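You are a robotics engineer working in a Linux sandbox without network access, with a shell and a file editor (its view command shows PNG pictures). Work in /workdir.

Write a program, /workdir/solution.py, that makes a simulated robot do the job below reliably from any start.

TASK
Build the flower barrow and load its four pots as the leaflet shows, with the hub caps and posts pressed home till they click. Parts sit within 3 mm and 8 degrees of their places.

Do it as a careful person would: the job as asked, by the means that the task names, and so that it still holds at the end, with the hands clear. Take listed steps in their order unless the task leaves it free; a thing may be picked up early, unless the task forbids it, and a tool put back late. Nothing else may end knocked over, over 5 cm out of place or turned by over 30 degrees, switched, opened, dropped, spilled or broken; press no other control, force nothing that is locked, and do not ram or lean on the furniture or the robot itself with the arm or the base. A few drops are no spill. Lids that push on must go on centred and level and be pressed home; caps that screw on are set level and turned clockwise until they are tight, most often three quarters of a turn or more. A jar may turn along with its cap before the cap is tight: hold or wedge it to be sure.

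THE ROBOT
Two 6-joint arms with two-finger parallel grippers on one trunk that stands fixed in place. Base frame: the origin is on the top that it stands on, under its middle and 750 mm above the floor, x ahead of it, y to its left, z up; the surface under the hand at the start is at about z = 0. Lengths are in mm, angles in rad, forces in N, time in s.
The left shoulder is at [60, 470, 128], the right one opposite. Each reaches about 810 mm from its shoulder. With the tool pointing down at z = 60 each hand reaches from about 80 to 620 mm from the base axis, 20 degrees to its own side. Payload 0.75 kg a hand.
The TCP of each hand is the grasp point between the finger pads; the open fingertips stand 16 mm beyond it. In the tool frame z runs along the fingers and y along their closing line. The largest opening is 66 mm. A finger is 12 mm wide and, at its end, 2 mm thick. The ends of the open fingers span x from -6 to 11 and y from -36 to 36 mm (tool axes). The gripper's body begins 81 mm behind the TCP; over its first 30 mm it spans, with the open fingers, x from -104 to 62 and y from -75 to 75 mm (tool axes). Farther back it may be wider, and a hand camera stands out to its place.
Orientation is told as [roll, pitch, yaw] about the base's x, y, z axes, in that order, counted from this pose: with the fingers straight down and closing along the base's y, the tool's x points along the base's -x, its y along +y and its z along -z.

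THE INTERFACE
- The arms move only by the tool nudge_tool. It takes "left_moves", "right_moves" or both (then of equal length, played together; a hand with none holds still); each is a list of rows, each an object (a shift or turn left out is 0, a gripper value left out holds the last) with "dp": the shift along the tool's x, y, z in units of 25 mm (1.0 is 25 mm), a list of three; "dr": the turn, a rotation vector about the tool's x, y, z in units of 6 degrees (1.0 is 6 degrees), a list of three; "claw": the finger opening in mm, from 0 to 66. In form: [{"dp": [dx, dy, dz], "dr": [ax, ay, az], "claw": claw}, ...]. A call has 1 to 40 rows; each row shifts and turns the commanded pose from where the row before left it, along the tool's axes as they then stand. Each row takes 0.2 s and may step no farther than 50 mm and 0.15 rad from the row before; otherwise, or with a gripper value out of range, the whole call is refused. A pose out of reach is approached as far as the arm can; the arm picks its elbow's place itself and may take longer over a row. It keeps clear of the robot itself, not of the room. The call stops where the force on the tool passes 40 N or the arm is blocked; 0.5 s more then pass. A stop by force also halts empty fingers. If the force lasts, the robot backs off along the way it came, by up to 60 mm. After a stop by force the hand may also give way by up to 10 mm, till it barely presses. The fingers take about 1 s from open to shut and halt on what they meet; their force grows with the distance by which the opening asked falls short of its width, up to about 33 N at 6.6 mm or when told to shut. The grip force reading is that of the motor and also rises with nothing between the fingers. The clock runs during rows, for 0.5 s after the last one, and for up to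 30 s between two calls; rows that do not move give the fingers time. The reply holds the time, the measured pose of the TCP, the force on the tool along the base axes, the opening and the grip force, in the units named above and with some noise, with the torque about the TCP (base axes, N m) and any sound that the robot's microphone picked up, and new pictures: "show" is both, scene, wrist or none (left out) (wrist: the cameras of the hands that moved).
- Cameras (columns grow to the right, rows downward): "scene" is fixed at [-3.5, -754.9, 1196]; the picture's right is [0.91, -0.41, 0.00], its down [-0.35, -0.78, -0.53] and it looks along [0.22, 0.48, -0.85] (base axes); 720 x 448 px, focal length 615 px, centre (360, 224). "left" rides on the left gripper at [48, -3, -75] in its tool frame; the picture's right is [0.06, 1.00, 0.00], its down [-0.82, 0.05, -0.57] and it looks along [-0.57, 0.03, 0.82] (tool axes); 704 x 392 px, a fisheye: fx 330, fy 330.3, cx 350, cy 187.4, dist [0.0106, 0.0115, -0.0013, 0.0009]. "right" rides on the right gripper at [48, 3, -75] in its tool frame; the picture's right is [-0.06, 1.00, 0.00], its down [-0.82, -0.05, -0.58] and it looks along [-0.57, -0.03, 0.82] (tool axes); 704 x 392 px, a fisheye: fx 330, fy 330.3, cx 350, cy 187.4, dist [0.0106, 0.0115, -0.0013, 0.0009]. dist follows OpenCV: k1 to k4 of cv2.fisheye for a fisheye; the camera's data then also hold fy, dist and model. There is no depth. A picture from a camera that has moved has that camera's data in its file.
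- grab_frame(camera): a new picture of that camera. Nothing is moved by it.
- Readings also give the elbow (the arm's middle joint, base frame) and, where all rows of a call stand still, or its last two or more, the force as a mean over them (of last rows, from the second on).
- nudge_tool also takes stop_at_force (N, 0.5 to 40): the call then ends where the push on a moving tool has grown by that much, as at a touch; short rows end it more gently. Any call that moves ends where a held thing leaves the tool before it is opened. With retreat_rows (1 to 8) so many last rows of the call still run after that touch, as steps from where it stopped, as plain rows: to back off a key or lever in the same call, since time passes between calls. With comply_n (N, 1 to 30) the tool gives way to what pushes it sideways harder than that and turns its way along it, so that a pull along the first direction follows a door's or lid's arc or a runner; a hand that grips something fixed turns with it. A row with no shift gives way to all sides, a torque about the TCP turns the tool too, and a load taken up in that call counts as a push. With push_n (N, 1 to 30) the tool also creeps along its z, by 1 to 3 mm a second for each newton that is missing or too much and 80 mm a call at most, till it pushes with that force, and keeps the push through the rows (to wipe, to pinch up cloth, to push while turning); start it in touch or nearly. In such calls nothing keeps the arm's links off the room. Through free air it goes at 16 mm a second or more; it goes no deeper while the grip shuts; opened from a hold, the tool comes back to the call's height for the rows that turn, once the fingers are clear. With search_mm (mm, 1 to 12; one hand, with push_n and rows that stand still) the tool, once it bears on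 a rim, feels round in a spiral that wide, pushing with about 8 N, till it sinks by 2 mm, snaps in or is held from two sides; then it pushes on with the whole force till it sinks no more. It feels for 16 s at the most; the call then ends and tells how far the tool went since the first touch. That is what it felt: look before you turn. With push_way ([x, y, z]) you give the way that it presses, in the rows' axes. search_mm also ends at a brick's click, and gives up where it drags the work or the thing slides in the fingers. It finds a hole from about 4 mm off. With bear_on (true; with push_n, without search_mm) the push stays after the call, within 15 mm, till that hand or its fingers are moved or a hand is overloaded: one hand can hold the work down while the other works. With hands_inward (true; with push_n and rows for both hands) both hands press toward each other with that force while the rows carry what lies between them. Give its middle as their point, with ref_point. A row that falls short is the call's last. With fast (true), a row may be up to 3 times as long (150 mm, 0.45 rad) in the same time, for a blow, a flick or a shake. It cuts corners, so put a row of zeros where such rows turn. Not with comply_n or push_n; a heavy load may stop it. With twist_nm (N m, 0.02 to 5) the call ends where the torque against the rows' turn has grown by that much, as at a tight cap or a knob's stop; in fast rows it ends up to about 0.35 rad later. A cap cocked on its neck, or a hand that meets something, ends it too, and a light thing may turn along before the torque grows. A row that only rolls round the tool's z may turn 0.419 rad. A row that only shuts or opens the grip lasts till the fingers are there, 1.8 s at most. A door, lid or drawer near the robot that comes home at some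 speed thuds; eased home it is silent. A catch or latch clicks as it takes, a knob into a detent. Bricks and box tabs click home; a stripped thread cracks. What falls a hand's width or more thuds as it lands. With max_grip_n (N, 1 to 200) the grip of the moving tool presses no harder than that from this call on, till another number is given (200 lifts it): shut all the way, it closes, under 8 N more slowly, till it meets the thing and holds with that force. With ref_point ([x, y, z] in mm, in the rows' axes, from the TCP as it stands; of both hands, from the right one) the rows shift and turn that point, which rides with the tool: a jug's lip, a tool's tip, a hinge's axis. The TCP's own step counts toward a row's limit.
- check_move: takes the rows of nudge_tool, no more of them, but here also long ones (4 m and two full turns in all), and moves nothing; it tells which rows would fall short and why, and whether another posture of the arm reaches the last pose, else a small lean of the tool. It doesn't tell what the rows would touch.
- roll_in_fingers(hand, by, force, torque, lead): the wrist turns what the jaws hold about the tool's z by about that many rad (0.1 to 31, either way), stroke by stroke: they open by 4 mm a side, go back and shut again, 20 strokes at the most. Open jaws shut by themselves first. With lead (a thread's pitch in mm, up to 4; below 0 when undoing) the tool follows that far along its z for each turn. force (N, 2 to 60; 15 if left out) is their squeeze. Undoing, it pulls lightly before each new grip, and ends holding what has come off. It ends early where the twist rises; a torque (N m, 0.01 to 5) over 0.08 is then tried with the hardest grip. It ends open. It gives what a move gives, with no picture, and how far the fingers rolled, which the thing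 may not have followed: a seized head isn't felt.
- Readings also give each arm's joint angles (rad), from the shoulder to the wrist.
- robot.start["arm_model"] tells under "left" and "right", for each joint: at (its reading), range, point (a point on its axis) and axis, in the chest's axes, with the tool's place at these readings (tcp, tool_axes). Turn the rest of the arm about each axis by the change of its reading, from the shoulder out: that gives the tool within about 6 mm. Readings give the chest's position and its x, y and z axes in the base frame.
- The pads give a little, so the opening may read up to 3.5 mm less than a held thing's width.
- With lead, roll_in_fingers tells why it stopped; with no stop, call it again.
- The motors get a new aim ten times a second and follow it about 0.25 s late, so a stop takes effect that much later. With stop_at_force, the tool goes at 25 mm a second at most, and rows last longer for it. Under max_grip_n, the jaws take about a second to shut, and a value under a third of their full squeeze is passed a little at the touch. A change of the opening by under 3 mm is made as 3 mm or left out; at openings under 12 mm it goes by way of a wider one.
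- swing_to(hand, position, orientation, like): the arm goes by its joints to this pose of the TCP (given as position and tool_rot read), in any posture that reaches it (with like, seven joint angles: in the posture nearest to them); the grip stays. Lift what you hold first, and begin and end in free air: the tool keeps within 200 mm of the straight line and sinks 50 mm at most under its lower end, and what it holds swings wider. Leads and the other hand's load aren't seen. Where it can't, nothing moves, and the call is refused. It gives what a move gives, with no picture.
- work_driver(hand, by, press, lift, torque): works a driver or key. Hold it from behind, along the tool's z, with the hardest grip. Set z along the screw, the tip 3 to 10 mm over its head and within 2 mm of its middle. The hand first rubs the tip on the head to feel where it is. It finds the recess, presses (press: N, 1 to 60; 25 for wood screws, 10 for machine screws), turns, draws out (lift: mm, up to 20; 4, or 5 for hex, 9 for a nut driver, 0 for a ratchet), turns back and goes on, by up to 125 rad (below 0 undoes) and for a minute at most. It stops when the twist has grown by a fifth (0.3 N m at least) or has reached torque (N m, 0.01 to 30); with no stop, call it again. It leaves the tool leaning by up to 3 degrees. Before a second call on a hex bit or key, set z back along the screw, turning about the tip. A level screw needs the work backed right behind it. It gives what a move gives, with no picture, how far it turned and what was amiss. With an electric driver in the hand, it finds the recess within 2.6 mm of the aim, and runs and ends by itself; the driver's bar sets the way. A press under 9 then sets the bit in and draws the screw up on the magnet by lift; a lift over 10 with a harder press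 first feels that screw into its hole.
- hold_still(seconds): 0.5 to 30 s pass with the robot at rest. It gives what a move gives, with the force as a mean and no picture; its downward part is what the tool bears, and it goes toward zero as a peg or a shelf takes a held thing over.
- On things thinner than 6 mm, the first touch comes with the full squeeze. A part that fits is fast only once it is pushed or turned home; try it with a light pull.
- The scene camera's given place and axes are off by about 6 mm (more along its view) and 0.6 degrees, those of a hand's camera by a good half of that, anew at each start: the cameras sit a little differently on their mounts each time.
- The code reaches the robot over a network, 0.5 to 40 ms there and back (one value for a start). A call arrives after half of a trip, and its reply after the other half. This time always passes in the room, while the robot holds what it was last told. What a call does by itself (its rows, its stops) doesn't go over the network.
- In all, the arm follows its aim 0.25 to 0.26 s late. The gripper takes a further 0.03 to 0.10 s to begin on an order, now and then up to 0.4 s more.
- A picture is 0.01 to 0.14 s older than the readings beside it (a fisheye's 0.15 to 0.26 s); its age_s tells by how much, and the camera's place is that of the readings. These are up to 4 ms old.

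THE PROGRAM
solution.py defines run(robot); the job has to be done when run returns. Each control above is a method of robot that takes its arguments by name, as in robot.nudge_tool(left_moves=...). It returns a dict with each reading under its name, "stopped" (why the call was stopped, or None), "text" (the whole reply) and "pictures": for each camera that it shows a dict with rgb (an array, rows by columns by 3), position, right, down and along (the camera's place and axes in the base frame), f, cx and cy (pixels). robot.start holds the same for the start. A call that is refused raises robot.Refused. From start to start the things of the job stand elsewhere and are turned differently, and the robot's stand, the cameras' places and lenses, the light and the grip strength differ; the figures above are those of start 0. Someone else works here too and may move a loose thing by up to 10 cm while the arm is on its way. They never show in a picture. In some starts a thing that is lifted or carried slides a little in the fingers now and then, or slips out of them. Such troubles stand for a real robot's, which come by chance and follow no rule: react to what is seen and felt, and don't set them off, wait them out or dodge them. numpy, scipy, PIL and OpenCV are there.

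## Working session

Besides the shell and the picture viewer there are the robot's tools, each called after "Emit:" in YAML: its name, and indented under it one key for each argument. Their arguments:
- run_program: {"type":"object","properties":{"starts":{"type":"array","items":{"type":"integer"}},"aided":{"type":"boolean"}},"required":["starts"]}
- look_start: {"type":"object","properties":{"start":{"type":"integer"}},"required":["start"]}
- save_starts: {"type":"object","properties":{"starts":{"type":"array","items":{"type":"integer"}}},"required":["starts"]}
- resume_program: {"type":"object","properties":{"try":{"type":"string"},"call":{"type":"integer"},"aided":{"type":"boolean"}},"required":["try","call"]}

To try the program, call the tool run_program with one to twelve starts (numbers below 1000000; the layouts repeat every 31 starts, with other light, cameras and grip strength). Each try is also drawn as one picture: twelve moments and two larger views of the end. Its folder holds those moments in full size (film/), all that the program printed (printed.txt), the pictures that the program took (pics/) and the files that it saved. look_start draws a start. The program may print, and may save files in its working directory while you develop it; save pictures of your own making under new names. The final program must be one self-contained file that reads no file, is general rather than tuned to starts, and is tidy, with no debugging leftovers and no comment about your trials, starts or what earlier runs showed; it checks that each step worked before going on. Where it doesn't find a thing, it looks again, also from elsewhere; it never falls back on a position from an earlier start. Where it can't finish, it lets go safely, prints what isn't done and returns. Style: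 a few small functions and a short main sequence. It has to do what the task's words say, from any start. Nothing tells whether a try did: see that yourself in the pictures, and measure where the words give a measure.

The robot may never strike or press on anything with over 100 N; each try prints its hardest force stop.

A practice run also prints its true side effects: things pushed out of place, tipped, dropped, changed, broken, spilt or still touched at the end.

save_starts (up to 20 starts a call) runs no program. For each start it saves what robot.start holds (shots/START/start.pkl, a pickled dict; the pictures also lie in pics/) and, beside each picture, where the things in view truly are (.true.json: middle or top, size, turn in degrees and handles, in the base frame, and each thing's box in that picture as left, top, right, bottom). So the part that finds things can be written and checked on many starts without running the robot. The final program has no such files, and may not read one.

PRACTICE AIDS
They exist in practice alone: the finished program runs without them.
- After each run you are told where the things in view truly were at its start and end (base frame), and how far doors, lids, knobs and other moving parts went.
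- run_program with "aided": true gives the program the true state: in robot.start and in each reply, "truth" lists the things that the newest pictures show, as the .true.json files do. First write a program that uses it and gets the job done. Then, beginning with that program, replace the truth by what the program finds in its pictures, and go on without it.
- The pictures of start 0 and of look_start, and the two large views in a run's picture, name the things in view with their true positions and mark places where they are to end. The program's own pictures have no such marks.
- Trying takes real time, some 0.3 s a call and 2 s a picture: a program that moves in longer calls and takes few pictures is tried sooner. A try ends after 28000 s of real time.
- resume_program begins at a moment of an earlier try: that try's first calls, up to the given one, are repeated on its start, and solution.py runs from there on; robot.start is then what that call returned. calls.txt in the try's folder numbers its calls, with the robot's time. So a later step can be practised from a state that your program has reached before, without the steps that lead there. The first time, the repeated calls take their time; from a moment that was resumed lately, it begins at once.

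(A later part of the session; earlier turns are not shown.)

```bash
cd /workdir; cat src/fb_finding.py src/g_skills.py
```

```text
# ---------------------------------------------------------------- finding

TABLE = np.array([(x, y, 10.0) for x in range(-30, 620, 30) for y in range(-560, 440, 30)
                  if 105 < hypot(x - 60, abs(y) - 470) < 640 and hypot(x, y) > 55])


def leaflet_portrait(dice):
    """Points on the leaflet's white face, on its drawings and on the table before it; by colour."""
    def face(y, up):
        return np.c_[135 / 297 * up, y, 265 / 297 * up]

    across, up = dice.uniform((-210, 0), (210, 1), (150, 2)).T
    drawings = np.repeat([(100, 48), (-93, 50), (155, 128), (52, 128), (-45, 128), (-150, 128)], 10, axis=0)
    return {PRINT: face(across, 297 * up ** 1.5), WOOD: np.c_[-4 - 25 * up, across, 0 * up][:50],
            INK: face(*(drawings + dice.normal(0, 6, drawings.shape)).T)}


def portrait(things, rest, dice):
    """Points on top of these things, with the first at rest, and on the table round them; by colour."""
    shape = Shape()
    for thing in things:
        shape.include(thing.kind.shape, rest @ inverse(things[0].pose) @ thing.pose)
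    balls, eye = shape.balls, 5000 * Z
    spots = dice.uniform((balls[:, :3] - balls[:, 3:]).min(0) - 8, (balls[:, :3] + balls[:, 3:]).max(0) + 8, (9000, 3))
    rays = unit(spots * [1, 1, 0] - eye)
    (depth, colours), (wider, _), margin = shape.cast(eye, rays), shape.cast(eye, rays, 2), 5 + balls[:, 3].max() / 20
    around = shape.cast(eye, rays, margin)[0] + margin
    colours[np.isinf(wider) & np.isfinite(around)] = WOOD
    points = eye + rays * np.where(colours == WOOD, around, depth)[:, None]
    return {colour: dice.choice(points[colours == colour], 4 + int((colours == colour).sum() ** 0.5)) for colour in set(colours) - {0, PLAIN}}


def evidence(cell, view, things, colours):
    """For each colour a map of where it shows unexplained, of where it could, and of how far the sight is free."""
    height, width = view.rgb.shape[:2]
    pixels = np.dstack(np.meshgrid(np.arange(1.5, width, 4), np.arange(1.5, height, 4))).reshape(-1, 2)
    depth, known = cell.cover(view, things).cast(view.pose[:3, 3], view.rays(pixels), 1.5)
    depth = np.minimum(depth, 2000) * view.shows(pixels, 6)
    depth, known = (cv2.resize(m.reshape(height // 4, -1).astype(np.float32), (width, height), interpolation=cv2.INTER_NEAREST) for m in (depth, known))
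    maps = {}
    for colour in colours:
        tint = cv2.dilate(view.tints[PALE if colour == WOOD and WHITE not in colours and PRINT not in colours else colour], np.ones((3, 3)))
        telling = np.maximum(tint * (colour in (MOSS, PINK, PURPLE, GREEN, BLUE)), 1 - view.tints[DARK]) * ((known == 0) if colour == WOOD else (known != colour) & (known != PRINT))
        maps[colour] = np.dstack([telling * (2 * tint - 1), telling, depth]).astype(np.float32)
    return maps


def placed(places, points):
    """The points, for each (x, y, heading)."""
    c, s = np.cos(places[:, 2:]), np.sin(places[:, 2:])
    x, y, z = points.T
    return np.dstack([places[:, :1] + c * x - s * y, places[:, 1:2] + s * x + c * y, 0 * c + z])


def likeness(views, maps, looks, places):
    """How well the pictures bear out a portrait at each of these places, from -1 to 1."""
    scores = []
    for colour, points in looks.items():
        points, total = placed(places, points), 0
        for view, its_maps in zip(views, maps):
            read = sample(its_maps[colour], view.project(points))
            total += (read[..., :2] * (read[..., 2:] > norm(points - view.pose[:3, 3])[..., None] - 3)).mean(1) / len(views)
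        scores.append(1.3 * total[:, 0] / (total[:, 1] + 0.3))
    on_table = cdist(places[:, :2], TABLE[:, :2]).min(1) < 45
    return np.where(on_table, 0.75 * np.average(scores, 0, [len(points) for points in looks.values()]) + 0.25 * np.min(scores, 0), -1)


def seeds(views, maps, looks, dice):
    """Places (x, y, heading) that put a point of a portrait on a pixel of its colour."""
    places = [np.zeros((1, 3))]
    for (view, its_maps), colour in product(zip(views, maps), set(looks) - {WOOD, PALE}):
        pixels = np.argwhere((its_maps[colour][..., 0] > 0.3) & (its_maps[colour][..., 2] > 150))[:, ::-1]
        pixels = dice.permutation(pixels)[:6000]
        points, rays, eye = dice.choice(looks[colour], len(pixels)), view.rays(pixels), view.pose[:3, 3]
        spots = eye + rays * ((points[:, 2] - eye[2]) / np.minimum(rays[:, 2], -0.01))[:, None]
        angles = dice.uniform(-pi, pi, len(pixels))
        middles = spots[:, :2] @ [1, 1j] - points[:, :2] @ [1, 1j] * np.exp(1j * angles)
        found = np.c_[middles.real, middles.imag, angles]
        places.append(found[cdist(found[:, :2], TABLE[:, :2]).min(1) < 45][:1200 // len(views)])
    return np.vstack(places)


def likely_places(views, maps, looks, dice):
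    """The few places, best first, where a portrait suits the pictures: (likeness, pose)."""
    size = max(norm(points[:, :2]).max() for points in looks.values())
    places = seeds(views, maps, looks, dice)
    for jitter in np.array([0.2, 0.12, 0.08, 0.05, 0.03, 0.02, 0.01, 0]) * (size + 15):
        scores, best = likeness(views, maps, looks, places), []
        for i in np.argsort(-scores)[:400]:
            gaps = norm(places[best, :2] - places[i, :2]) + size * abs(np.sin((places[best, 2] - places[i, 2]) / 2))
            if len(best) < 6 + jitter * 150 / (size + 15) and gaps.min(initial=99) > max(8, jitter):
                best.append(i)
        places, scores = places[best], scores[best]
        steps = dice.standard_t(2, (len(best), 500 // len(best), 3)) * [jitter, jitter, jitter / size] / 2
        steps[:, 1, 2], steps[:, :2, :2], steps[:, 0, 2] = pi, 0, 0
        found, places = places, (places[:, None] + steps).reshape(-1, 3)
    return [(score, shift(x, y) @ turn("z", angle)) for score, (x, y, angle) in zip(scores, found)]


def guesses(cell, view, thing):
    """Where a lost thing may be, by this view: (likeness, carrier, pose on it)."""
    group = [thing] + [t for t in cell.riders(thing) if t is not thing and not t.lost]
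    found = [(0.8, parent, local) for parent, local in thing.homes]
    for rest in thing.kind.rests:
        looks = portrait(group, rest, cell.dice)
        places = likely_places([view], [evidence(cell, view, group, looks)], looks, cell.dice)
        turns = EITHER_WAY if thing.kind is BODY else UPRIGHT
        found += [(score, None, place @ s @ rest) for (score, place), s in product(places[:3], turns) if score > 0.25]
    return found


def detect(cell, views, thing):
    """Puts a thing where its colours and edges suit these views best; gives the share of its edges that are seen there."""
    best = (0.2, 0, thing.parent, thing.local)
    for view in views:
        for score, thing.parent, thing.local in guesses(cell, view, thing):
            thing.lost = False
            fit = search(cell, view, thing, SEATED if thing.parent else ROUGH)
            thing.put(fit.pose, thing.parent)
            merit = score * fit.quality * fit.count ** 0.1 * (fit.count >= 14)
            best = max(best, (merit, fit.quality, thing.parent, thing.local), key=first)
    _, quality, thing.parent, thing.local = best
    return quality


def find(cell, views, thing):
    """Seeks a lost thing in these views and, in doubt, takes a closer look."""
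    if thing.kind is LEAFLET:
        looks = leaflet_portrait(cell.dice)
        score, place = likely_places(views, [evidence(cell, view, [thing], looks) for view in views], looks, cell.dice)[0]
        thing.local, thing.lost = (place, False) if score > 0.14 else (thing.local, True)
        return
    quality = detect(cell, views, thing)
    thing.lost = True
    if 0 < quality < 0.72:
        quality = detect(cell, [look_at(cell, thing, cell.arms, (190, 330))], thing)
    thing.lost = quality < 0.5


def in_sight(view, cover):
    """How well a view shows each spot of the table, from 0 to 1."""
    eye = view.pose[:3, 3]
    depth, rays = norm(TABLE - eye), unit(TABLE - eye)
    shown = view.shows(view.project(TABLE), 22) & (cover.cast(eye, rays, 5)[0] > depth)
    return shown * np.clip((-rays[:, 2] - 0.55) / 0.15, 0, 1) * np.clip((660 - depth) / 100, 0, 1)


def look_round(cell, odds):
    """Takes a picture of those spots of the table that have the best odds."""
    ways = []
    for arm in cell.arms:
        scenery = cell.scenery().include(arm.mate.hand_shape(arm.mate.joints))
        for tool in viewpoints(cell, arm, cell.dice.choice(TABLE, 250, p=odds / odds.sum()), (300, 450), (-35, 20)):
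            ways.append((odds @ in_sight(*imagined(arm, tool, scenery)) / (1 + norm(arm.backward(tool) - arm.joints) / 20), arm, tool))
    if not ways:
        raise Trouble("no hand can get a look at the table")
    _, arm, tool = max(ways, key=first)
    cell.travel(arm, tool)
    return arm.look()


def survey(cell, things, least=1):
    """Looks over the table, first around where these things were, till all of them are found."""
    odds, views = 0.01 + sum(np.exp(-norm(TABLE - thing.pose[:3, 3]) / 50) for thing in things), []
    for thing in things:
        thing.lost = True
    while any(thing.lost for thing in things):
        if len(views) == 16:
            raise Trouble(f"the {next(thing.name for thing in things if thing.lost)} can't be found")
        views.append(look_round(cell, odds))
        odds = odds * (1 - 0.9 * in_sight(views[-1], cell.cover(views[-1])))
        for thing in things * (len(views) >= least):
            if thing.lost:
                find(cell, views if len(views) == least or thing.kind is LEAFLET else views[-1:], thing)


# ---------------------------------------------------------------- handling

def backed_off(tool, share=1.0):
    return shift(z=22 * share) @ tool @ shift(z=-28 * share)


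def eyeing(tool):
    """The pose from which the camera sees what the fingers are to take."""
    return shift(z=20) @ tool @ shift(16, 0, -45)


def ease(arm, room, poses, opening):
    """How well the hand can take these poses, by clearance and by joint range; below 0 it can't."""
    if poses[0][2, 2] > -0.4:
        return -1.0
    joints = [arm.backward(pose) for pose in poses]
    room_to_move = min(map(comfort, joints))
    if room_to_move < 0 or abs(np.diff(joints, axis=0)).max() > 0.7:
        return -1.0
    hand, gap = hand_balls(min(OPEN, opening)), 14.0
    for q in joints:
        balls = arm.balls(q, hand)
        gap = min(gap, room.gap(balls, fine=True, table=False))
        if gap < 0 or (balls[:, 2] < balls[:, 3] - 1).any():
            return -1.0
    return gap + 30 * min(room_to_move, 0.45) - 4 * poses[0][2, 2]


def take_poses(tool):
    return [tool, backed_off(tool, 0.5), eyeing(tool)]


def put_poses(kind, place, hold):
    """The tool's poses with the part in its place, before it, and after letting go."""
    return [place @ hold, shift(z=40) @ place @ shift(z=kind.depth + 11) @ hold, backed_off(place @ hold)]


def best_take(arm, room, kind, pose, hold, width):
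    """(ease, spin) of the best way to pick a part up with this hold."""
    return max(((ease(arm, room, take_poses(pose @ s @ hold), width + kind.play), s) for s in kind.spins), key=first)


def best_put(arm, room, kind, place, hold, width, enough=99):
    """(ease, spin) of the best way to put a part in its place with this hold."""
    best = (-1.0, None)
    for s in kind.spins:
        if best[0] < enough:
            best = max(best, (ease(arm, room, put_poses(kind, place, s @ hold), width + 7), s), key=first)
    return best


def respun(part, hold, taken, put):
    """Gives a part the axes that it will have in its place; gives the hold in those axes."""
    part.local = part.local @ taken @ inverse(put)
    return put @ hold


def take_hold(cell, arm, part, hold, width):
    """Closes the fingers on a part, with the tool at this pose in the part's axes."""
    if arm.claw != OPEN:
        arm.set_claw(OPEN)
    part.ground()
    cell.travel(arm, eyeing(part.pose @ hold))
    view = arm.look()
    carried = isinstance(part.parent, Thing) and sight(cell, view, part.parent, LOOSE, 10)
    if not sight(cell, view, part, NUDGED if carried else LOOSE, 0 if carried else 10, alone=True):
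        raise Trouble(f"the {part.name} isn't where it was")
    opening = min(OPEN, width + part.kind.play)
    if opening < OPEN:
        arm.set_claw(opening)
    arm.settle(backed_off(part.pose @ hold, 0.45), 2, 2, lax=Z)
    arm.settle(part.pose @ hold, 1.6, 3)
    arm.set_claw(0)
    if not max(0.5, width - 5) < arm.width < width + 4:
        withdraw(arm, opening)
        raise Trouble(f"the fingers didn't close on the {part.name}")
    part.put(part.pose, arm)
    part.local = shift(y=-apply(part.local @ hold, PINCH)[1]) @ part.local


def lift(arm):
    arm.slide(shift(z=14) @ arm.pose, 4, free=False, rest=0)
    arm.slide(shift(z=25) @ arm.pose)


def withdraw(arm, opening):
    arm.set_claw(min(OPEN, opening))
    arm.slide(backed_off(arm.pose, 0.5), 6, free=False, rest=0)
    arm.slide(backed_off(arm.pose, 0.8))


def set_down(cell, arm, thing, spot):
    def tool(height):
        return shift(z=height) @ spot @ inverse(thing.local)

    cell.travel(arm, tool(22))
    sight_load(cell, arm.look(), thing)
    arm.settle(tool(6), 2.5, 2)
    arm.slide(tool(-1.5), 3, free=False)
    thing.put(shift(*(thing.pose - spot)[:2, 3]) @ spot, None)
    withdraw(arm, arm.width + 7)


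def steady(cell, arm, hold, force):
    """Presses on the deck with shut fingertips."""
    body = cell["body"]
    if arm.claw != OPEN:
        arm.set_claw(OPEN)
    cell.travel(arm, backed_off(body.pose @ hold, 1.5))
    if not sight(cell, arm.look(), body, LOOSE, 15):
        raise Trouble("the body isn't where it was")
    arm.set_claw(0)
    arm.settle(shift(z=8) @ body.pose @ hold, 2.5, 2)
    shares = ((4, 0 * Z), (1, 0 * Z), (0, 0.2 * Z), (0, 0.6 * Z), (0, Z), (0, X + Y + Z))
    arm.press([(shift(z=height) @ body.pose @ hold, force * share) for height, share in shares])


class Fitting:
    """A held part on its way into its seat on a base."""

    def __init__(self, cell, arm, job):
        self.cell, self.arm, self.job, self.part, self.base = cell, arm, job, cell[job.name], cell[job.base]
        self.kind, self.misses, self.witnessed = self.part.kind, [], False

    @property
    def place(self):
        return self.base.pose @ self.job.seat

    @property
    def inward(self):
        return -self.place[:3, 2]

    @property
    def pegs(self):
        return apply(self.part.local, self.kind.pegs)

    def tool(self, out, aside=(0, 0), skew=0.0):
        """The tool's pose with the part so far out of its seat."""
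        return self.place @ shift(*aside, out) @ spin("z", skew) @ inverse(self.part.local)

    def offsets(self):
        """Where the pegs are, in the seat's axes, from where they belong."""
        return apply(inverse(self.place) @ self.part.pose, self.kind.pegs) - self.kind.pegs

    def entered(self):
        return self.offsets()[:, 2].max() < self.kind.depth - 3.5 and norm(self.offsets()[:, :2]).max() < 4

    def look(self, spread=NUDGED, doubt=0):
        view = self.arm.look()
        sight_load(self.cell, view, self.part, *[(0.1, 0.4, 0.1, 1.5, 0.1, 1), ()] * self.witnessed)
        return sight(self.cell, view, self.base, spread, doubt)

    def witness(self):
        """Has the other hand look across a long part, which its own camera sees end on."""
        cell, across = self.cell, self.part.pose[:3, 1]
        view = look_at(cell, self.part, [self.arm.mate], (200, 320), lambda tool: abs(across @ (tool @ self.arm.mount)[:3, 2]))
        fit = search(cell, view, self.base, ROUGH, 10)
        if fit.good:
            view.pose = self.base.pose @ inverse(fit.pose) @ view.pose
            self.witnessed = sight_load(cell, view, self.part, (5, 0.2, 2, 0.5, 4, 0.2), range(-12, 13, 4))
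        cell.park(self.arm.mate)

    def approach(self):
        """Brings the part near its seat, where the camera sees both."""
        toward = np.sign((self.arm.shoulder - self.place[:3, 3]) @ self.place[:3, 1])
        self.witnessed, self.misses = False, []
        self.cell.travel(self.arm, shift(z=32) @ self.tool(self.kind.depth + 11, (0, 75 * toward * (self.kind is AWNING))))
        if not self.look(LOOSE, 15):
            raise Trouble(f"the {self.base.name} isn't where it was")
        if self.kind is AWNING:
            self.arm.slide(self.tool(self.kind.depth + 30))
        if self.kind is RAIL:
            self.witness()

    def likeliest(self):
        """Where the hole most likely is, given where the pegs have missed it."""
        grid = np.array(list(product(np.arange(-3, 3.1, 0.3), repeat=2)))
        odds = np.exp(-norm(grid) ** 2 / 3)
        for miss in self.misses:
            odds *= 1 - 0.7 * np.exp(-norm(grid - miss) ** 2 / 1.5)
        return grid[odds.argmax()]

    def peck(self):
        """Sets the pegs on their holes, presses and wiggles; tells whether they went in."""
        arm, depth, aside = self.arm, self.kind.depth, self.likeliest()
        for out in (11, 7.5, 4.5):
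            arm.slide(self.tool(depth + out, aside))
        self.look()
        arm.settle(self.tool(depth + 2.5, aside), 0.9, 4, self.pegs, self.inward)
        touch, push = self.tool(depth - 2, aside), self.job.touch * self.inward
        arm.press([(self.tool(depth + 0.5, aside), 0 * push)] + [(touch, k * push) for k in (0, 0.3, 0.6, 1)], self.pegs.mean(0))
        tried = self.offsets()[:, :2].mean(0)
        if self.offsets()[:, 2].max() > depth - 4:
            skew = 1.2 * (len(self.kind.pegs) > 1)
            ring = [self.tool(depth - 2, aside + 1.5 * np.array([cos(a), sin(a)]), skew * sin(a * 1.5)) for a in np.arange(1, 13) * pi / 4]
            arm.press([(pose, push) for pose in ring + [touch]], self.pegs.mean(0))
        self.look()
        if not self.entered():
            self.misses.append(tried)
            self.back_out()
        return self.entered()

    def back_out(self):
        self.arm.relax()
        self.arm.slide(shift(*self.inward * min(-1, self.offsets()[:, 2].min() - self.kind.depth - 6)) @ self.arm.pose, 4, free=False)

    def push_home(self, clicks):
        """Pushes the part in, ever harder, till it is home; a push fit, till so many have clicked."""
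        for force in (10, 15, 20, 25, 28) if self.kind.snaps else (4, 7, 10):
            aside, out = self.offsets()[:, :2].mean(0).clip(-1, 1), max(0, self.offsets()[:, 2].mean())
            steps = [(self.tool(max(0, out - k), aside), force * self.inward) for k in np.arange(2, out + 5, 3)]
            self.arm.press(steps, self.pegs.mean(0))
            self.look()
            if self.cell.clicks >= clicks if self.kind.snaps else self.offsets()[:, 2].max() < 1.2:
                break
        self.arm.relax()

    def insert(self):
        """Finds the holes with the pegs, in a few rounds of tries."""
        for _ in range(3):
            if self.entered():
                return
            self.approach()
            if any(self.peck() for _ in range(3)):
                return
        raise Trouble(f"the {self.part.name} didn't go in")
```

```bash
cd /workdir; cat src/h_plans.py src/i_main.py; cat dev/wrap.py dev/res.py dev/dry.py dev/world.py dev/pk.py dev/one.py
```

```text
# ---------------------------------------------------------------- planning

class Job:
    """A part and its seat on a base, the force to feel for that with, and where and how hard to hold the deck down."""

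    def __init__(self, name, seat, base="body", touch=7, steady_at=(), weight=16):
        self.name, self.seat, self.base, self.touch, self.steady_at, self.weight = name, seat, base, touch, steady_at, weight


def on_axle(side, out):
    return shift(-55, side * out, 30) @ spin("x", -90 * side)


AWNING_SEAT = shift(z=147)
OVER_AXLE = ((-50, 0), (-50, 22), (-50, -22), (0, 0))
NEAR_AXLE = ((0, 0), (50, 0), (108, 0))
HANDLE_END = ((108, 0), (104, 26), (104, -26))
JOBS = [Job("wheel 1", on_axle(1, 56.3), touch=4, steady_at=NEAR_AXLE, weight=20),
        Job("wheel 2", on_axle(-1, 56.3), touch=4, steady_at=NEAR_AXLE, weight=20),
        Job("cap 1", on_axle(1, 60.8), touch=5, steady_at=OVER_AXLE, weight=24),
        Job("cap 2", on_axle(-1, 60.8), touch=5, steady_at=OVER_AXLE, weight=24),
        Job("white pot", shift(-75, 0, 45)), Job("blue pot", shift(-25, 0, 45)),
        Job("yellow pot", shift(25, 0, 45)), Job("purple pot", shift(75, 0, 45)),
        Job("rail 1", shift(0, -32, 54)), Job("rail 2", shift(0, 32, 54)),
        Job("post 1", shift(-108, 0, 54), steady_at=HANDLE_END), Job("post 2", shift(108, 0, 54)),
        Job("awning", AWNING_SEAT), Job("sign", shift(z=23), base="awning")]
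NO_BALLS = np.zeros((0, 4))


def hand_at(arm, tools, opening):
    """The balls that an arm fills at these tool poses."""
    return np.vstack([arm.balls(arm.backward(tool), hand_balls(min(OPEN, opening))) for tool in tools])


def best_steadying(arm, room, spots, body_pose):
    """(ease, hold) of the best way to press on the deck at one of these spots."""
    best = (-1.0, None)
    for (x, y), tilt, s in product(spots, (0, 15, -15, 30, -30), ROUND[::3]):
        hold = shift(x, y, 58.5 + abs(tilt) / 20) @ s @ grip((0, 0, 0), tilt)
        score = ease(arm, room, [body_pose @ hold, backed_off(body_pose @ hold, 1.5)], 0)
        best = max(best, (score * (1 - abs(x - spots[0][0]) / 300), hold), key=first)
        if best[0] > 24:
            break
    return best


def takes_of(cell, part, pose=None, without=()):
    """The ways to have a part in a hand: (ease, drawback, arm, hold, width, spin)."""
    if part.parent in cell.arms and pose is None:
        return [(30, 0, part.parent, inverse(part.local), part.parent.width, np.eye(4))]
    room, ways = Room([t for t in cell.things if t not in without and not t.rides_on(part) and t.root.parent is None]), []
    for arm, (hold, width, drawback) in product(cell.arms, part.kind.grips):
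        score, s = best_take(arm, room, part.kind, part.pose if pose is None else pose, hold, width)
        ways.append((score, drawback, arm, hold, width, s))
    return ways


def plan_job(cell, job, lying=None):
    """(arm, hold, width, spin to take, spin to put, the other hand's hold on the deck), or None."""
    part, base = cell[job.name], cell[job.base]
    place, ways = base.pose @ job.seat, []
    things = [t for t in cell.things if t is not part and not (part.kind is RAIL and t.name in POTS and t.parent is base)]
    for take, drawback, arm, hold, width, taken in takes_of(cell, part, lying):
        put, spun = best_put(arm, Room(things), part.kind, place, hold, width) if take >= 0 else (-1, None)
        if put >= 0:
            ways.append((min(take, put) + put / 4 - drawback, arm, hold, width, taken, spun))
    for _, arm, hold, width, taken, spun in sorted(ways, key=first, reverse=True):
        room = Room([t for t in things if t is not base], hand_at(arm, put_poses(part.kind, place, spun @ hold), width + 7))
        score, steadying = best_steadying(arm.mate, room, job.steady_at, base.pose)
        if score >= 0 or not job.steady_at:
            return arm, hold, width, taken, spun, steadying
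    return None


def rate_spot(spot, jobs, takers, things):
    """How well the jobs can be done with the body at this spot, and the balls that the hands then fill."""
    room, scores, filled = Room(things + [Thing("body", BODY, spot)]), [], []
    for job in jobs:
        kind, ways = takers[job.name]
        place, best = spot @ (AWNING_SEAT @ job.seat if job.base == "awning" else job.seat), (-1.0,)
        for drawback, arm, hold, width in ways:
            score, s = best_put(arm, room, kind, place, hold, width, enough=27)
            if score >= 0:
                best = max(best, (score * (1 - drawback / 80), arm, put_poses(kind, place, s @ hold), width), key=first)
            if best[0] > 25 * (1 - drawback / 80):
                break
        if best[0] < 4:
            return -99, None
        score, arm, poses, width = best
        filled.append(hand_at(arm, poses, width))
        if job.steady_at:
            score = min(score, best_steadying(arm.mate, Room(things, filled[-1]), job.steady_at, spot)[0])
        scores.append(score)
    return (min(scores) + np.mean(scores) / 2 if min(scores) >= 4 else -99), np.vstack(filled)


def takers_of(cell, job):
    """The part's kind, and the (drawback, arm, hold, width) with which it can be had in its turn, if need be after moving it."""
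    part, gone = cell[job.name], [cell["body"]] + [cell[j.name] for j in JOBS[:JOBS.index(job)]]
    ways = [(drawback + 30 * (score < 3), arm, hold, width) for score, drawback, arm, hold, width, _ in takes_of(cell, part, None, gone)]
    return part.kind, sorted((way for way in ways if way[0] < 30 or part.parent is None), key=first)


def in_the_way(things, spot):
    barrow = Room([Thing("barrow", BARROW, spot)])
    return [t for t in things if t.parent is None and barrow.gap_to(t, t.pose) < (45 if t.kind is AWNING else 20)]


def make_room(cell, jobs):
    """Stands the body where these jobs can be done, after clearing that spot."""
    body = cell["body"]
    things = [t for t in cell.things if t.root is not body and t.parent not in cell.arms]
    takers, rated = {job.name: takers_of(cell, job) for job in jobs}, []
    spots = [shift(x, y) @ spin("z", a) for x, y, a in product(range(170, 320, 20), range(-110, 71, 20), range(0, 360, 15))]
    spots.sort(key=lambda spot: norm((spot[:2, 3] - [230, 0]) * [1, 1.3]) + 90 * abs(spot[1, 0]))
    for spot in [level(body.pose)] + spots:
        blocking = in_the_way(things, spot)
        if len(rated) < 30 and all(t.kind.grips for t in blocking):
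            score, filled = rate_spot(spot, jobs, takers, [t for t in things if t not in blocking])
            if score > 0:
                rated.append((score - 4 * len(blocking) + 6 * (apart(spot, level(body.pose)) < 0.01), spot, blocking, filled))
    if not rated:
        raise Trouble("there is no room to work on the barrow")
    _, spot, blocking, filled = max(rated, key=first)
    for thing in sorted(blocking, key=lambda t: t.kind is AWNING):
        carry(cell, thing, free_spots(cell, thing, spot, filled))
    if apart(spot, level(body.pose)) > 0.01:
        carry(cell, body, [spot])


def free_spots(cell, thing, barrow_at, filled=NO_BALLS, rests=UPRIGHT):
    """Poses, best first, in which a loose thing can lie clear of everything."""
    room = Room([t for t in cell.things if t is not thing] + [Thing("barrow", BARROW, barrow_at)], filled)
    turns = [0] if thing.kind.spins is ROUND and rests is UPRIGHT else range(0, 360, 30)
    spots = [shift(x, y) @ spin("z", a) @ rest for x, y, a, rest in product(range(120, 500, 25), range(-440, 200, 25), turns, rests)]
    spots = [(room.gap_to(thing, spot), spot) for spot in spots]
    return [spot for gap, spot in sorted(spots, key=lambda way: apart(way[1], shift(280, -260)) / 12 - min(60, way[0])) if gap > 25]


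def carry(cell, thing, spots, suits=lambda spot: True):
    """Picks a thing up and stands it on the first of these spots that suits and can be reached."""
    takes = [way for way in takes_of(cell, thing) if way[0] >= 0 and cell.load(way[2]) in (None, thing)]
    room = Room([t for t in cell.things if not t.rides_on(thing) and t.root.parent is None])
    for spot in spots:
        ways = []
        for take, drawback, arm, hold, width, taken in takes:
            put, spun = best_put(arm, room, thing.kind, spot, hold, width)
            if put >= 0:
                ways.append((min(take, put) - drawback, arm, hold, width, taken, spun))
        if ways and suits(spot):
            _, arm, hold, width, taken, spun = max(ways, key=first)
            cell.park(arm.mate)
            hold = respun(thing, hold, taken, spun)
            if thing.parent is not arm:
                take_hold(cell, arm, thing, hold, width)
                lift(arm)
            return set_down(cell, arm, thing, spot)
    raise Trouble(f"the {thing.name} can't be moved")


# ---------------------------------------------------------------- building

def make_way(cell, job):
    """Moves the part, or else the barrow, so that a job becomes possible."""
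    part = cell[job.name]
    if part.parent is None and any(way[0] >= 0 for way in takes_of(cell, part)):
        spots = free_spots(cell, part, cell["body"].pose, rests=part.kind.rests)
        carry(cell, part, spots[:400], lambda spot: plan_job(cell, job, spot))
    else:
        make_room(cell, JOBS[JOBS.index(job):])


def seated(cell, job, arm):
    """Looks whether a part sits in its place, and notes where it is seen."""
    part, base = cell[job.name], cell[job.base]
    for attempt in range(3):
        view = look_at(cell, part, [arm]) if attempt else arm.look()
        if sight(cell, view, base, LOOSE, 10) and sight(cell, view, part, SEATED, alone=True):
            errors = apply(inverse(job.seat) @ part.local, part.kind.pegs) - part.kind.pegs
            if abs(errors).max() < 2 and job.seat[:3, 2] @ part.local[:3, 2] > cos(radians(5)):
                part.local = job.seat
                return True
    return False


def do_job(cell, job):
    """Picks a part up, fits it while the other hand holds the barrow, and checks it."""
    part, base = cell[job.name], cell[job.base]
    if plan_job(cell, job) is None:
        make_way(cell, job)
    plan = plan_job(cell, job)
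    if plan is None:
        raise Trouble(f"there is no way to fit the {job.name}")
    arm, hold, width, taken, spun, steadying = plan
    fitting, helper = Fitting(cell, arm, job), arm.mate
    cell.park(helper)
    hold = respun(part, hold, taken, spun)
    if part.parent is not arm:
        take_hold(cell, arm, part, hold, width)
        if not fitting.entered():
            lift(arm)
    if steadying is not None:
        if not fitting.entered() and Room([], hand_at(helper, [base.pose @ steadying], OPEN)).gap(arm.balls(arm.joints, cell.laden_hand(arm)), table=False) < 80:
            cell.park(arm)
        steady(cell, helper, steadying, -job.weight * Z - fitting.inward * [1, 1, 0] * job.weight / 4)
    base.ground()
    clicks = sum(cell[j.name].kind.snaps for j in JOBS[:JOBS.index(job) + 1])
    fitting.insert()
    fitting.push_home(clicks)
    part.homes.append((base, job.seat))
    part.put(part.pose, base)
    withdraw(arm, arm.width + 7)
    if steadying is not None:
        helper.relax()
        withdraw(helper, 0)
        cell.park(helper)
    if not seated(cell, job, arm) or cell.clicks < clicks:
        raise Trouble(f"the {job.name} isn't home")


def recover(cell, job):
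    """After a trouble: draws the hands back, and finds the body and whatever else may have moved."""
    for arm in cell.arms:
        load = cell.load(arm)
        if load and arm.width < 1.5:
            load.put(level(load.pose), None)
            load.lost = True
        higher = raised(arm, arm.joints, arm.pose[2, 3] + 45)
        if higher is not None and arm.pose[2, 3] < 250:
            arm.relax()
            arm.follow(between(arm, [arm.joints, higher]), free=False)
        arm.anchor()
        if not cell.load(arm):
            arm.set_claw(OPEN)
    for arm in cell.arms:
        cell.park(arm)
    doubtful = [cell["body"]] + ([cell[job.name].root, cell[job.name]] if job else [])
    survey(cell, [t for t in cell.things if t.parent not in cell.arms and (t in doubtful or t.lost and t.pose[2, 3] > -500)])


def persist(cell, step, job=None):
    """Does a step; after a trouble it recovers and tries again."""
    for attempt in range(6):
        try:
            if attempt:
                recover(cell, job)
            return step()
        except Trouble:
            if attempt == 5:
                raise


def get_ready(cell):
    """Calibrates the cameras and the joints, and finds everything on the table."""
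    for arm in cell.arms:
        arm.anchor()
        cell.park(arm)
        calibrate_mount(arm)
    survey(cell, [cell["body"]])
    persist(cell, lambda: calibrate_joints(cell))
    persist(cell, lambda: survey(cell, [cell[name] for name in ON_TABLE], 5))
    cell.things.remove(cell["unseen"])


def run(robot):
    cell = Cell(robot)
    get_ready(cell)
    persist(cell, lambda: make_room(cell, JOBS))
    for job in JOBS:
        persist(cell, lambda: do_job(cell, job), job)
    for arm in cell.arms:
        cell.park(arm)
"""dev harness: tracing, overlays, truth comparison, state dumps"""
import os; os.environ['OMP_NUM_THREADS']='1'; os.environ['OPENBLAS_NUM_THREADS']='1'
import sys,time,pickle,traceback,json,numpy as np,cv2
import barrow as B
from base import watchdog
np.set_printoptions(precision=1,suppress=True,linewidth=200)
class S: calls=0; t=0; depth=0; truth=[]; n=0; cell=None; f=None; t0=time.time(); view=None; last={}; quiet=0; troubles=[]; done=[]; pecks=[]
def log(*a):
    if S.f is None: S.f=open('log.txt','a'); os.makedirs('o',exist_ok=True)
    print('%4d %6.1f '%(S.calls,S.t)+'  '*S.depth+' '.join(str(x) for x in a),file=S.f,flush=True)
class Proxy:
    def __init__(s,r): s.r=r; s.start=r.start; s.Refused=r.Refused
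    def __getattr__(s,n):
        if n.startswith('__') or n=='r': raise AttributeError(n)
        f=getattr(s.r,n)
        def call(**k):
            if S.calls>S.limit: raise KeyboardInterrupt('call limit')
            o=f(**k); S.calls+=1; S.t=o.get('t',S.t); S.last=o
            if o.get('pictures'): S.truth=o.get('truth') or []
            extra=[l for l in o['text'].split('\n') if not l.startswith(('left_','right_','t:','chest','left joints','right joints'))]
            if o.get('stopped') or any(w in o['text'].lower() for w in ('click','sound','thud','short','heard')): log('!!',o.get('stopped'),'|'.join(extra)[:400])
            return o
        return call
    def __getstate__(s): return {}
CENTRE={id(B.BODY):((21,0,27),'barrow body'),id(B.BLOCK):((0,0,10),'drilled block'),id(B.WHEEL):((0,0,0),'pink wheel'),id(B.CAP):((0,0,8),'hub cap'),id(B.LEAFLET):((96,0,132),'leaflet'),
 id(B.RAIL):((0,0,8.2),'picket rail'),id(B.POST):((0,0,54),'awning post'),id(B.AWNING):((0,0,11.5),'striped awning'),id(B.SIGN):((0,0,7.5),'shop sign')}
for n,k in B.POTS.items(): CENTRE[id(k)]=((0,0,25),n.replace(' ',' flower '))
def true_of(t):
    if id(t.kind) not in CENTRE: return None
    c,n=CENTRE[id(t.kind)]; p=B.apply(t.pose,c); c=[x for x in S.truth if n in x['name']]
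    if not c: return None
    x=min(c,key=lambda x:B.norm(np.array(x['centre'])-p)); return p,x
def cmp(t):
    r=true_of(t)
    if r is None: return ''
    p,x=r; m=180 if t.kind is not B.BODY else 360
    return ' [est-true %s yaw %.1f tilt %.1f/%s]'%(p-x['centre'],(np.degrees(B.heading(t.pose))-x['yaw']-90*(t.kind is B.LEAFLET)+m/2)%m-m/2,np.degrees(np.arccos(np.clip(t.pose[2,2],-1,1))),x.get('tilt'))
def six(P): v=B.untwist(P); return np.r_[v[:3],np.degrees(v[3:])]
def nm(a):
    if isinstance(a,(B.Thing,B.Arm,B.Job)): return a.name
    if isinstance(a,np.ndarray) and a.shape==(4,4): return str(a[:3,3])
    if isinstance(a,(int,float,str)): return str(a)[:12]
    if isinstance(a,list) and a and isinstance(a[0],B.Thing): return ','.join(t.name for t in a)
    return ''
def trace(name,after=None,owner=B):
    if not hasattr(owner,name): return
    f=getattr(owner,name)
    def g(*a,**k):
        log(name,*[x for x in map(nm,a) if x]); S.depth+=1
        try:
            r=f(*a,**k)
            if after: after(r,*a)
            return r
        except B.Trouble as e:
            if not hasattr(e,'logged'): e.logged=1; log('TROUBLE',e); S.troubles.append('%d:%s'%(S.calls,str(e)[4:60]))
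            raise
        finally: S.depth-=1
    setattr(owner,name,g)
def draw(view,shape,pose,cover,col):
    if not hasattr(view,'img'): return
    try: e=B.Edges(view,shape,pose,cover)
    except Exception: return
    for p in e.pixels(pose): cv2.circle(view.img,(int((p[0]*2+.5)*8),int((p[1]*2+.5)*8)),8,col,-1,cv2.LINE_AA,3)
    cv2.imwrite('o/%03d.jpg'%view.n,view.img,[cv2.IMWRITE_JPEG_QUALITY,85])
def dumpcell():
    c=S.cell; pn=lambda p:getattr(p,'name',None)
    return dict(things=[(t.name,t.local,pn(t.parent)) for t in c.things],more=[(t.lost,[(pn(p),l) for p,l in t.homes]) for t in c.things],
        arms=[{k:v for k,v in a.__dict__.items() if k not in('robot','view','mate')} for a in c.arms],extra={k:v for k,v in c.__dict__.items() if k not in('things','arms','left','right','robot')})
def kind_of(n): return B.POTS[n] if n in B.POTS else B.UNSEEN if n=='unknown' else getattr(B,[w for w in n.split() if isinstance(getattr(B,w.upper(),0),B.Kind)][0].upper())
def loadcell(c,d):
    c.things=[B.Thing(n,kind_of(n),L) for n,L,p in d['things']]
    P=lambda p:c.left if p=='left' else c.right if p=='right' else c[p] if p else None
    for t,(n,L,p) in zip(c.things,d['things']): t.parent=P(p)
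    for t,(lost,homes) in zip(c.things,d.get('more',[])): t.lost=lost; t.homes=[(P(p),l) for p,l in homes]
    for a,x in zip(c.arms,d['arms']): a.__dict__.update(x)
    c.__dict__.update(d.get('extra',{}))
def force(arm): return np.array(S.last.get(arm.name+'_force',(0,0,0)))
def install(limit=2500):
    S.limit=limit
    _V=B.View.__init__
    def V(s,picture,*a): _V(s,picture,*a); s.picture=picture
    B.View.__init__=V
    _look=B.Arm.look
    def look(s,*a,**k):
        v=_look(s,*a,**k); S.n+=1; v.n=S.n; S.view=v; v.truth=S.truth
        v.img=cv2.resize(v.picture['rgb'][...,::-1],None,fx=2,fy=2,interpolation=cv2.INTER_CUBIC)
        log('LOOK #%d'%v.n,s.name); cv2.imwrite('o/%03d.jpg'%v.n,v.img,[cv2.IMWRITE_JPEG_QUALITY,85])
        pic=dict(v.picture); pic['rgb']=cv2.imencode('.png',pic['rgb'])[1]
        pickle.dump(dict(pic=pic,pose=v.pose,arm=s.name,cell=dumpcell(),truth=S.truth,call=S.calls),open('o/%03d.pkl'%v.n,'wb')); return v
    B.Arm.look=look
    _follow=B.Arm.follow
    def follow(s,path,*a,**k):
        try: return _follow(s,path,*a,**k)
        finally:
            g=getattr(s,'goal',None); G=g[0] if g else s.forward(path[-1]); log('move',s.name[0],len(path),'to',B.apply(G,B.PINCH),'err',B.apply(s.pose,B.PINCH)-B.apply(G,B.PINCH),'rot',six(B.inverse(G)@s.pose)[3:],'F',force(s),'w',s.width,'push %s'%g[1] if g else '')
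    B.Arm.follow=follow
    _claw=B.Arm.set_claw
    def claw(s,w,**k): _claw(s,w,**k); log('claw',s.name[0],w,'->',s.width,'F',force(s))
    B.Arm.set_claw=claw
    def sighted(f):
        def g(cell,view,thing,*a,**k):
            before=thing.pose; r=f(cell,view,thing,*a,**k)
            if S.quiet: return r
            P=S.fit.pose
            log(f.__name__,thing.name,'q %.2f n %d'%(S.fit.quality,S.fit.count),'moved',six(B.inverse(before)@P),cmp(B.Thing('',thing.kind,P)))
            draw(view,thing.kind.shape,P,cell.cover(view,[thing]),(0,255,255) if thing.parent in cell.arms else (0,0,255)); return r
        return g
    for n in ('search','sight_load'): setattr(B,n,sighted(getattr(B,n)))
    _bf=B.best_fit
    def bf(*a,**k): S.fit=_bf(*a,**k); return S.fit
    B.best_fit=bf
    _detect=B.detect
    def detect(cell,views,t):
        S.quiet=1
        try: q=_detect(cell,views,t)
        finally: S.quiet=0
        keep=S.truth; S.truth=[x for v in views for x in v.truth]
        log('detect',t.name,'q %.2f %s on %s'%(q,t.pose[:3,3],nm(t.parent)),cmp(t)); S.truth=keep; return q
    B.detect=detect
    _press=B.Arm.press
    def press(s,steps,*a):
        s.goal=steps[-1]
        try: _press(s,steps,*a)
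        finally: s.goal=None
        if S.fitting and S.fitting.arm is s and S.fitting.part.parent is s: log('   offsets',*S.fitting.offsets())
    B.Arm.press=press; S.fitting=None
    def after(n):
        def g(r,s,*a):
            S.fitting=s; log('->',n,r,'offsets',*s.offsets())
            if n=='peck': S.pecks.append(s.part.name[0]+'-+'[int(r)])
        return g
    for n in ('peck','push_home','look','witness','approach','insert'): trace(n,after(n),B.Fitting)
    for n in TRACED: trace(n)
    trace('find',lambda r,cell,views,t:log('->','LOST' if t.lost else 'found',t.pose[:3,3],cmp(t)))
    trace('seated',lambda r,cell,job,*a:log('-> seated',r))
    trace('calibrate_mount',lambda r,arm:log('mount',six(B.inverse(B.Arm(arm.robot,arm.name).mount)@arm.mount)))
    trace('solve_offsets',lambda r,cell,*a:log('misfit %.1f'%r,cell.left.offsets*1000,cell.right.offsets*1000,cmp(cell['body'])))
    trace('do_job',lambda r,cell,j:S.done.append(j.name)); _job=B.do_job
    def job(cell,j,*a):
        pickle.dump(dict(cell=dumpcell(),call=S.calls),open('state_%d.pkl'%S.calls,'wb'))
        log('=== JOB',j.name,'real %.0fs cpu %.0fs'%(time.time()-S.t0,time.process_time())); return _job(cell,j,*a)
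    B.do_job=job
    _cell=B.Cell.__init__
    def cell(s,r): _cell(s,r); S.cell=s
    B.Cell.__init__=cell
TRACED='calibrate_joints take_hold withdraw make_room make_way carry set_down steady survey recover hand_over look_at inspect'.split()
def guarded(robot,f,sec=3000,limit=2500):
    watchdog(sec); install(limit)
    try: f(Proxy(robot)); res='END'
    except BaseException as e: res='EXC '+repr(e)[:200]; log(traceback.format_exc())
    print(res,'| jobs',len(S.done),S.done[-1:],'calls',S.calls,'looks',S.n,'t %.0f real %.0f cpu %.0f'%(S.t,time.time()-S.t0,time.process_time()))
    print('pecks',''.join(S.pecks)); print('troubles',S.troubles[:8])
import pickle,numpy as np,wrap,barrow as B
def resume(robot,f):
    cell=B.Cell(robot); d=pickle.load(open(f,'rb')); wrap.loadcell(cell,d['cell'])
    for a in cell.arms: a.read(robot.start)
    return cell
def show(tag,*arms):
    o=wrap.S.last
    for a in arms:
        J=a.jacobian(a.raw); R=a.told[:3,:3]; F=np.array(o[a.name+'_force'])
        W=np.r_[F@R,np.array(o[a.name+'_moment'])@R*1000]
        print(tag,a.name[0],'dq',(a.backward(a.aim)-a.raw)*1000,'tau',-J.T@W/1000,'F',F,'at',B.apply(a.pose,B.PINCH))
import os; os.environ['OMP_NUM_THREADS']='1'; os.environ['OPENBLAS_NUM_THREADS']='1'
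import sys,time,pickle,numpy as np,traceback
import barrow as B, world, pk
class R: pass
def follow(s,path,**k):
    s.raw=path[-1].copy(); s.calls+=1; s.rows+=len(path)
def set_claw(s,w,**k): s.claw=w; s.width=w or s.expect
B.Arm.follow=follow; B.Arm.set_claw=set_claw; B.Arm.look=lambda s:s.view; B.Arm.calls=0; B.Arm.rows=0; B.Arm.expect=0; B.Arm.anchor=lambda s:None
for n in ('sight','sight_load'): setattr(B,n,lambda *a,**k:True)
class F: good=False
B.search=lambda *a:F
B.Arm.strained=lambda s,pose,*a:s.backward(pose)
B.Cell.clicks=9
def peck(s):
    for out in (11,7.5,4.5,-4): s.arm.slide(s.tool(s.kind.depth+out))
    return True
B.Fitting.peck=peck
_p=B.take_hold
def pick(cell,arm,part,hold,width):
    arm.expect=width; out.append(arm.name[0].upper()+':'+part.name.replace(' ','')); _p(cell,arm,part,hold,width); arm.expect=0
B.take_hold=pick
_s=B.set_down
def sd(cell,arm,t,spot): out.append('->(%d,%d,%d)'%(*spot[:2,3],np.degrees(B.heading(spot)))); _s(cell,arm,t,spot)
B.set_down=sd
def setup(s):
    r=R(); r.start=pickle.load(open(f'/workdir/shots/{s}/start.pkl','rb')); cell=B.Cell(r); world.populate(cell,s)
    for a in cell.arms: a.view=B.View(r.start['pictures'][a.name],np.eye(4),B.Shape()); cell.park(a)
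    return cell
out=[]
if __name__=='__main__':
  for s in ([int(a) for a in sys.argv[1:]] or range(31)):
    out=[]; t=time.time()
    try:
        cell=setup(s); B.make_room(cell,B.JOBS)
        for j in B.JOBS: B.do_job(cell,j)
        res='OK'
    except B.Trouble as e: res='FAIL '+str(e)+' @'+'>'.join(f.name for f in traceback.extract_tb(e.__traceback__)[1:])
    print(s,'%.0fs'%(time.time()-t),res,' '.join(o for i,o in enumerate(out) if o[0]=='-' or (i+1<len(out) and out[i+1][0]=='-') or o[0]=='L' and o[2:5] not in('whe','rai','pos','sig') or i==len(out)-1),flush=True)
import json,pickle,numpy as np
import barrow as B
LEAF={0:(618,2,-86),7:(492,41,-87),8:(565,-46,-91),10:(585,79,-90),11:(550,35,-89),12:(551,22,-90),14:(555,-52,-91),16:(557,-2,-88),17:(560,95,-92),25:(589,47,-93),27:(571,-14,-90),29:(583,-9,-81),4:(611,-122,-92),6:(623,-44,-90),19:(618,-42,-90),21:(602,11,-96)}
def truth_of(s):
    out={}
    for s2 in (s%31,s%31+31):
      for c in ['scene','left','right']:
        try: ts=json.load(open(f'/workdir/shots/{s2}/pics/000_{c}.true.json'))['things']
        except FileNotFoundError: continue
        for t in ts: out[(t['name'],tuple(t['centre']))]=t
    return list(out.values())
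def layout_of(robot):
    b=[t for t in robot.start['truth'] if t['name']=='barrow body'][0]
    for s in range(31):
        if any(t['name']==b['name'] and np.allclose(t['centre'],b['centre'],atol=1.5) and abs(t['yaw']-b['yaw'])<2 for t in truth_of(s)): return s
def P(t,dx=0): return B.shift(*t['centre'][:2])@B.spin('z',t['yaw'])@B.shift(dx)
def populate(cell,s):
    ts=truth_of(s); f=lambda n:[t for t in ts if t['name']==n]
    def add(n,P): cell[n].local=P; cell[n].lost=False
    add('body',P(f('barrow body')[0],-21))
    add('block',P(f('drilled block')[0]) if f('drilled block') else P(f('shop sign')[0])@B.shift(-52,-25))
    add('awning',P(f('striped awning')[0]))
    for i,t in enumerate(f('hub cap')): add(f'cap {i+1}',P(t))
    for c in ('white','blue','yellow','purple'): add(c+' pot',P(f(c+' flower pot')[0]))
    cell.things.remove(cell['unseen'])
    if s in LEAF: x,y,a=LEAF[s]
    else:
        xs=np.vstack([B.apply(t.pose,t.kind.balls[:,:3]) for t in cell.things if t.name not in('leaflet','foot','stand')]); x,y,a=max(560,xs[abs(xs[:,1])<215][:,0].max()+120),0,-90
    add('leaflet',B.shift(x,y)@B.spin('z',a+90)@B.shift(-96))
import pickle,glob,cv2,numpy as np
import barrow as B, wrap
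class R: pass
_start=pickle.load(open('/workdir/shots/0/start.pkl','rb'))
def newcell():
    r=R(); r.start=_start; return B.Cell(r)
def viewof(arm,pic,pose=None):
    hands=arm.mate.hand_shape(arm.mate.joints).include(B.fingers_shape(arm.width),arm.pose)
    v=B.View(pic,arm.pose@arm.mount if pose is None else pose,hands); v.picture=pic; return v
def load(f):
    d=pickle.load(open(f,'rb')); pic=dict(d['pic']); pic['rgb']=cv2.imdecode(pic['rgb'],1)
    cell=newcell(); wrap.loadcell(cell,d['cell'])
    arm=cell.left if d['arm']=='left' else cell.right
    view=viewof(arm,pic); view.truth=wrap.S.truth=d['truth']
    for a in cell.arms: a.view=view
    return cell,arm,view,d
def path(run,start,n): return '/workdir/runs/%s_start%s/o/%03d.pkl'%(run,start,n)
def survey_views(run,s,ns,calibrated=True):
    good=load(path(run,s,21))[0]; out=[]
    for n in ns:
        cell,arm,view,d=load(path(run,s,n))
        if calibrated:
            for a,g in zip(cell.arms,good.arms): a.offsets=g.offsets
        v=viewof(arm,view.picture); v.truth=d['truth']; out.append(v)
    return out
def show(view,items,crop=None,scale=2):
    img=cv2.resize(view.picture['rgb'][...,::-1],None,fx=scale,fy=scale,interpolation=cv2.INTER_CUBIC)
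    for shape,pose,cover,col in items:
        for p in B.Edges(view,shape,pose,cover).pixels(pose): cv2.circle(img,(int(((p[0]+.5)*scale-.5)*8),int(((p[1]+.5)*scale-.5)*8)),8,col,-1,cv2.LINE_AA,3)
    return img if crop is None else img[crop[1]*scale:crop[3]*scale,crop[0]*scale:crop[2]*scale]
"""one.py RUN start:n:thing ... -> refit and draw matched (green) / unmatched (red) points"""
from pk import *
import sys
ims=[]
for a in sys.argv[2:]:
    s,n,name=a.split(':'); c,arm,v,d=load(path(sys.argv[1],s,int(n))); t=c[name]
    if t.parent in c.arms:
        _bf=B.best_fit; got=[]; B.best_fit=lambda *a:got.append(_bf(*a)) or got[-1]; B.sight_load(c,v,t); B.best_fit=_bf; f=got[0]
    else:
        if isinstance(t.parent,B.Thing): B.sight(c,v,t.parent,B.LOOSE,10)
        f=B.search(c,v,t,B.LOOSE,10)
    print(a,'q %.2f n %d'%(f.quality,f.count),wrap.cmp(B.Thing('',t.kind,f.pose)))
    e=B.Edges(v,t.kind.shape,f.pose,c.cover(v,[t])); P=e.pixels(f.pose); F,w=e.match(f.pose,2); ok=(abs(((P-F)*e.across).sum(1))<1)&(w>0)
    lo,hi=P.min(0)-15,P.max(0)+15; k=min(480/(hi-lo)[0],640/(hi-lo)[1]); M=np.array([[k,0,-lo[0]*k],[0,k,-lo[1]*k]])
    im=cv2.warpAffine(v.picture['rgb'][...,::-1],M,(480,640),flags=cv2.INTER_CUBIC)
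    for p,o in zip(P,ok): cv2.circle(im,tuple(((p-lo)*k*8).astype(int)),12,(0,255,0) if o else (0,0,255),-1,cv2.LINE_AA,3)
    cv2.putText(im,a,(4,630),0,.6,(255,255,255),1); ims.append(im)
c=min(4,len(ims))
while len(ims)%c: ims.append(ims[0]*0)
cv2.imwrite('/workdir/v/a.png',np.vstack([np.hstack(ims[i:i+c]) for i in range(0,len(ims),c)]))
```

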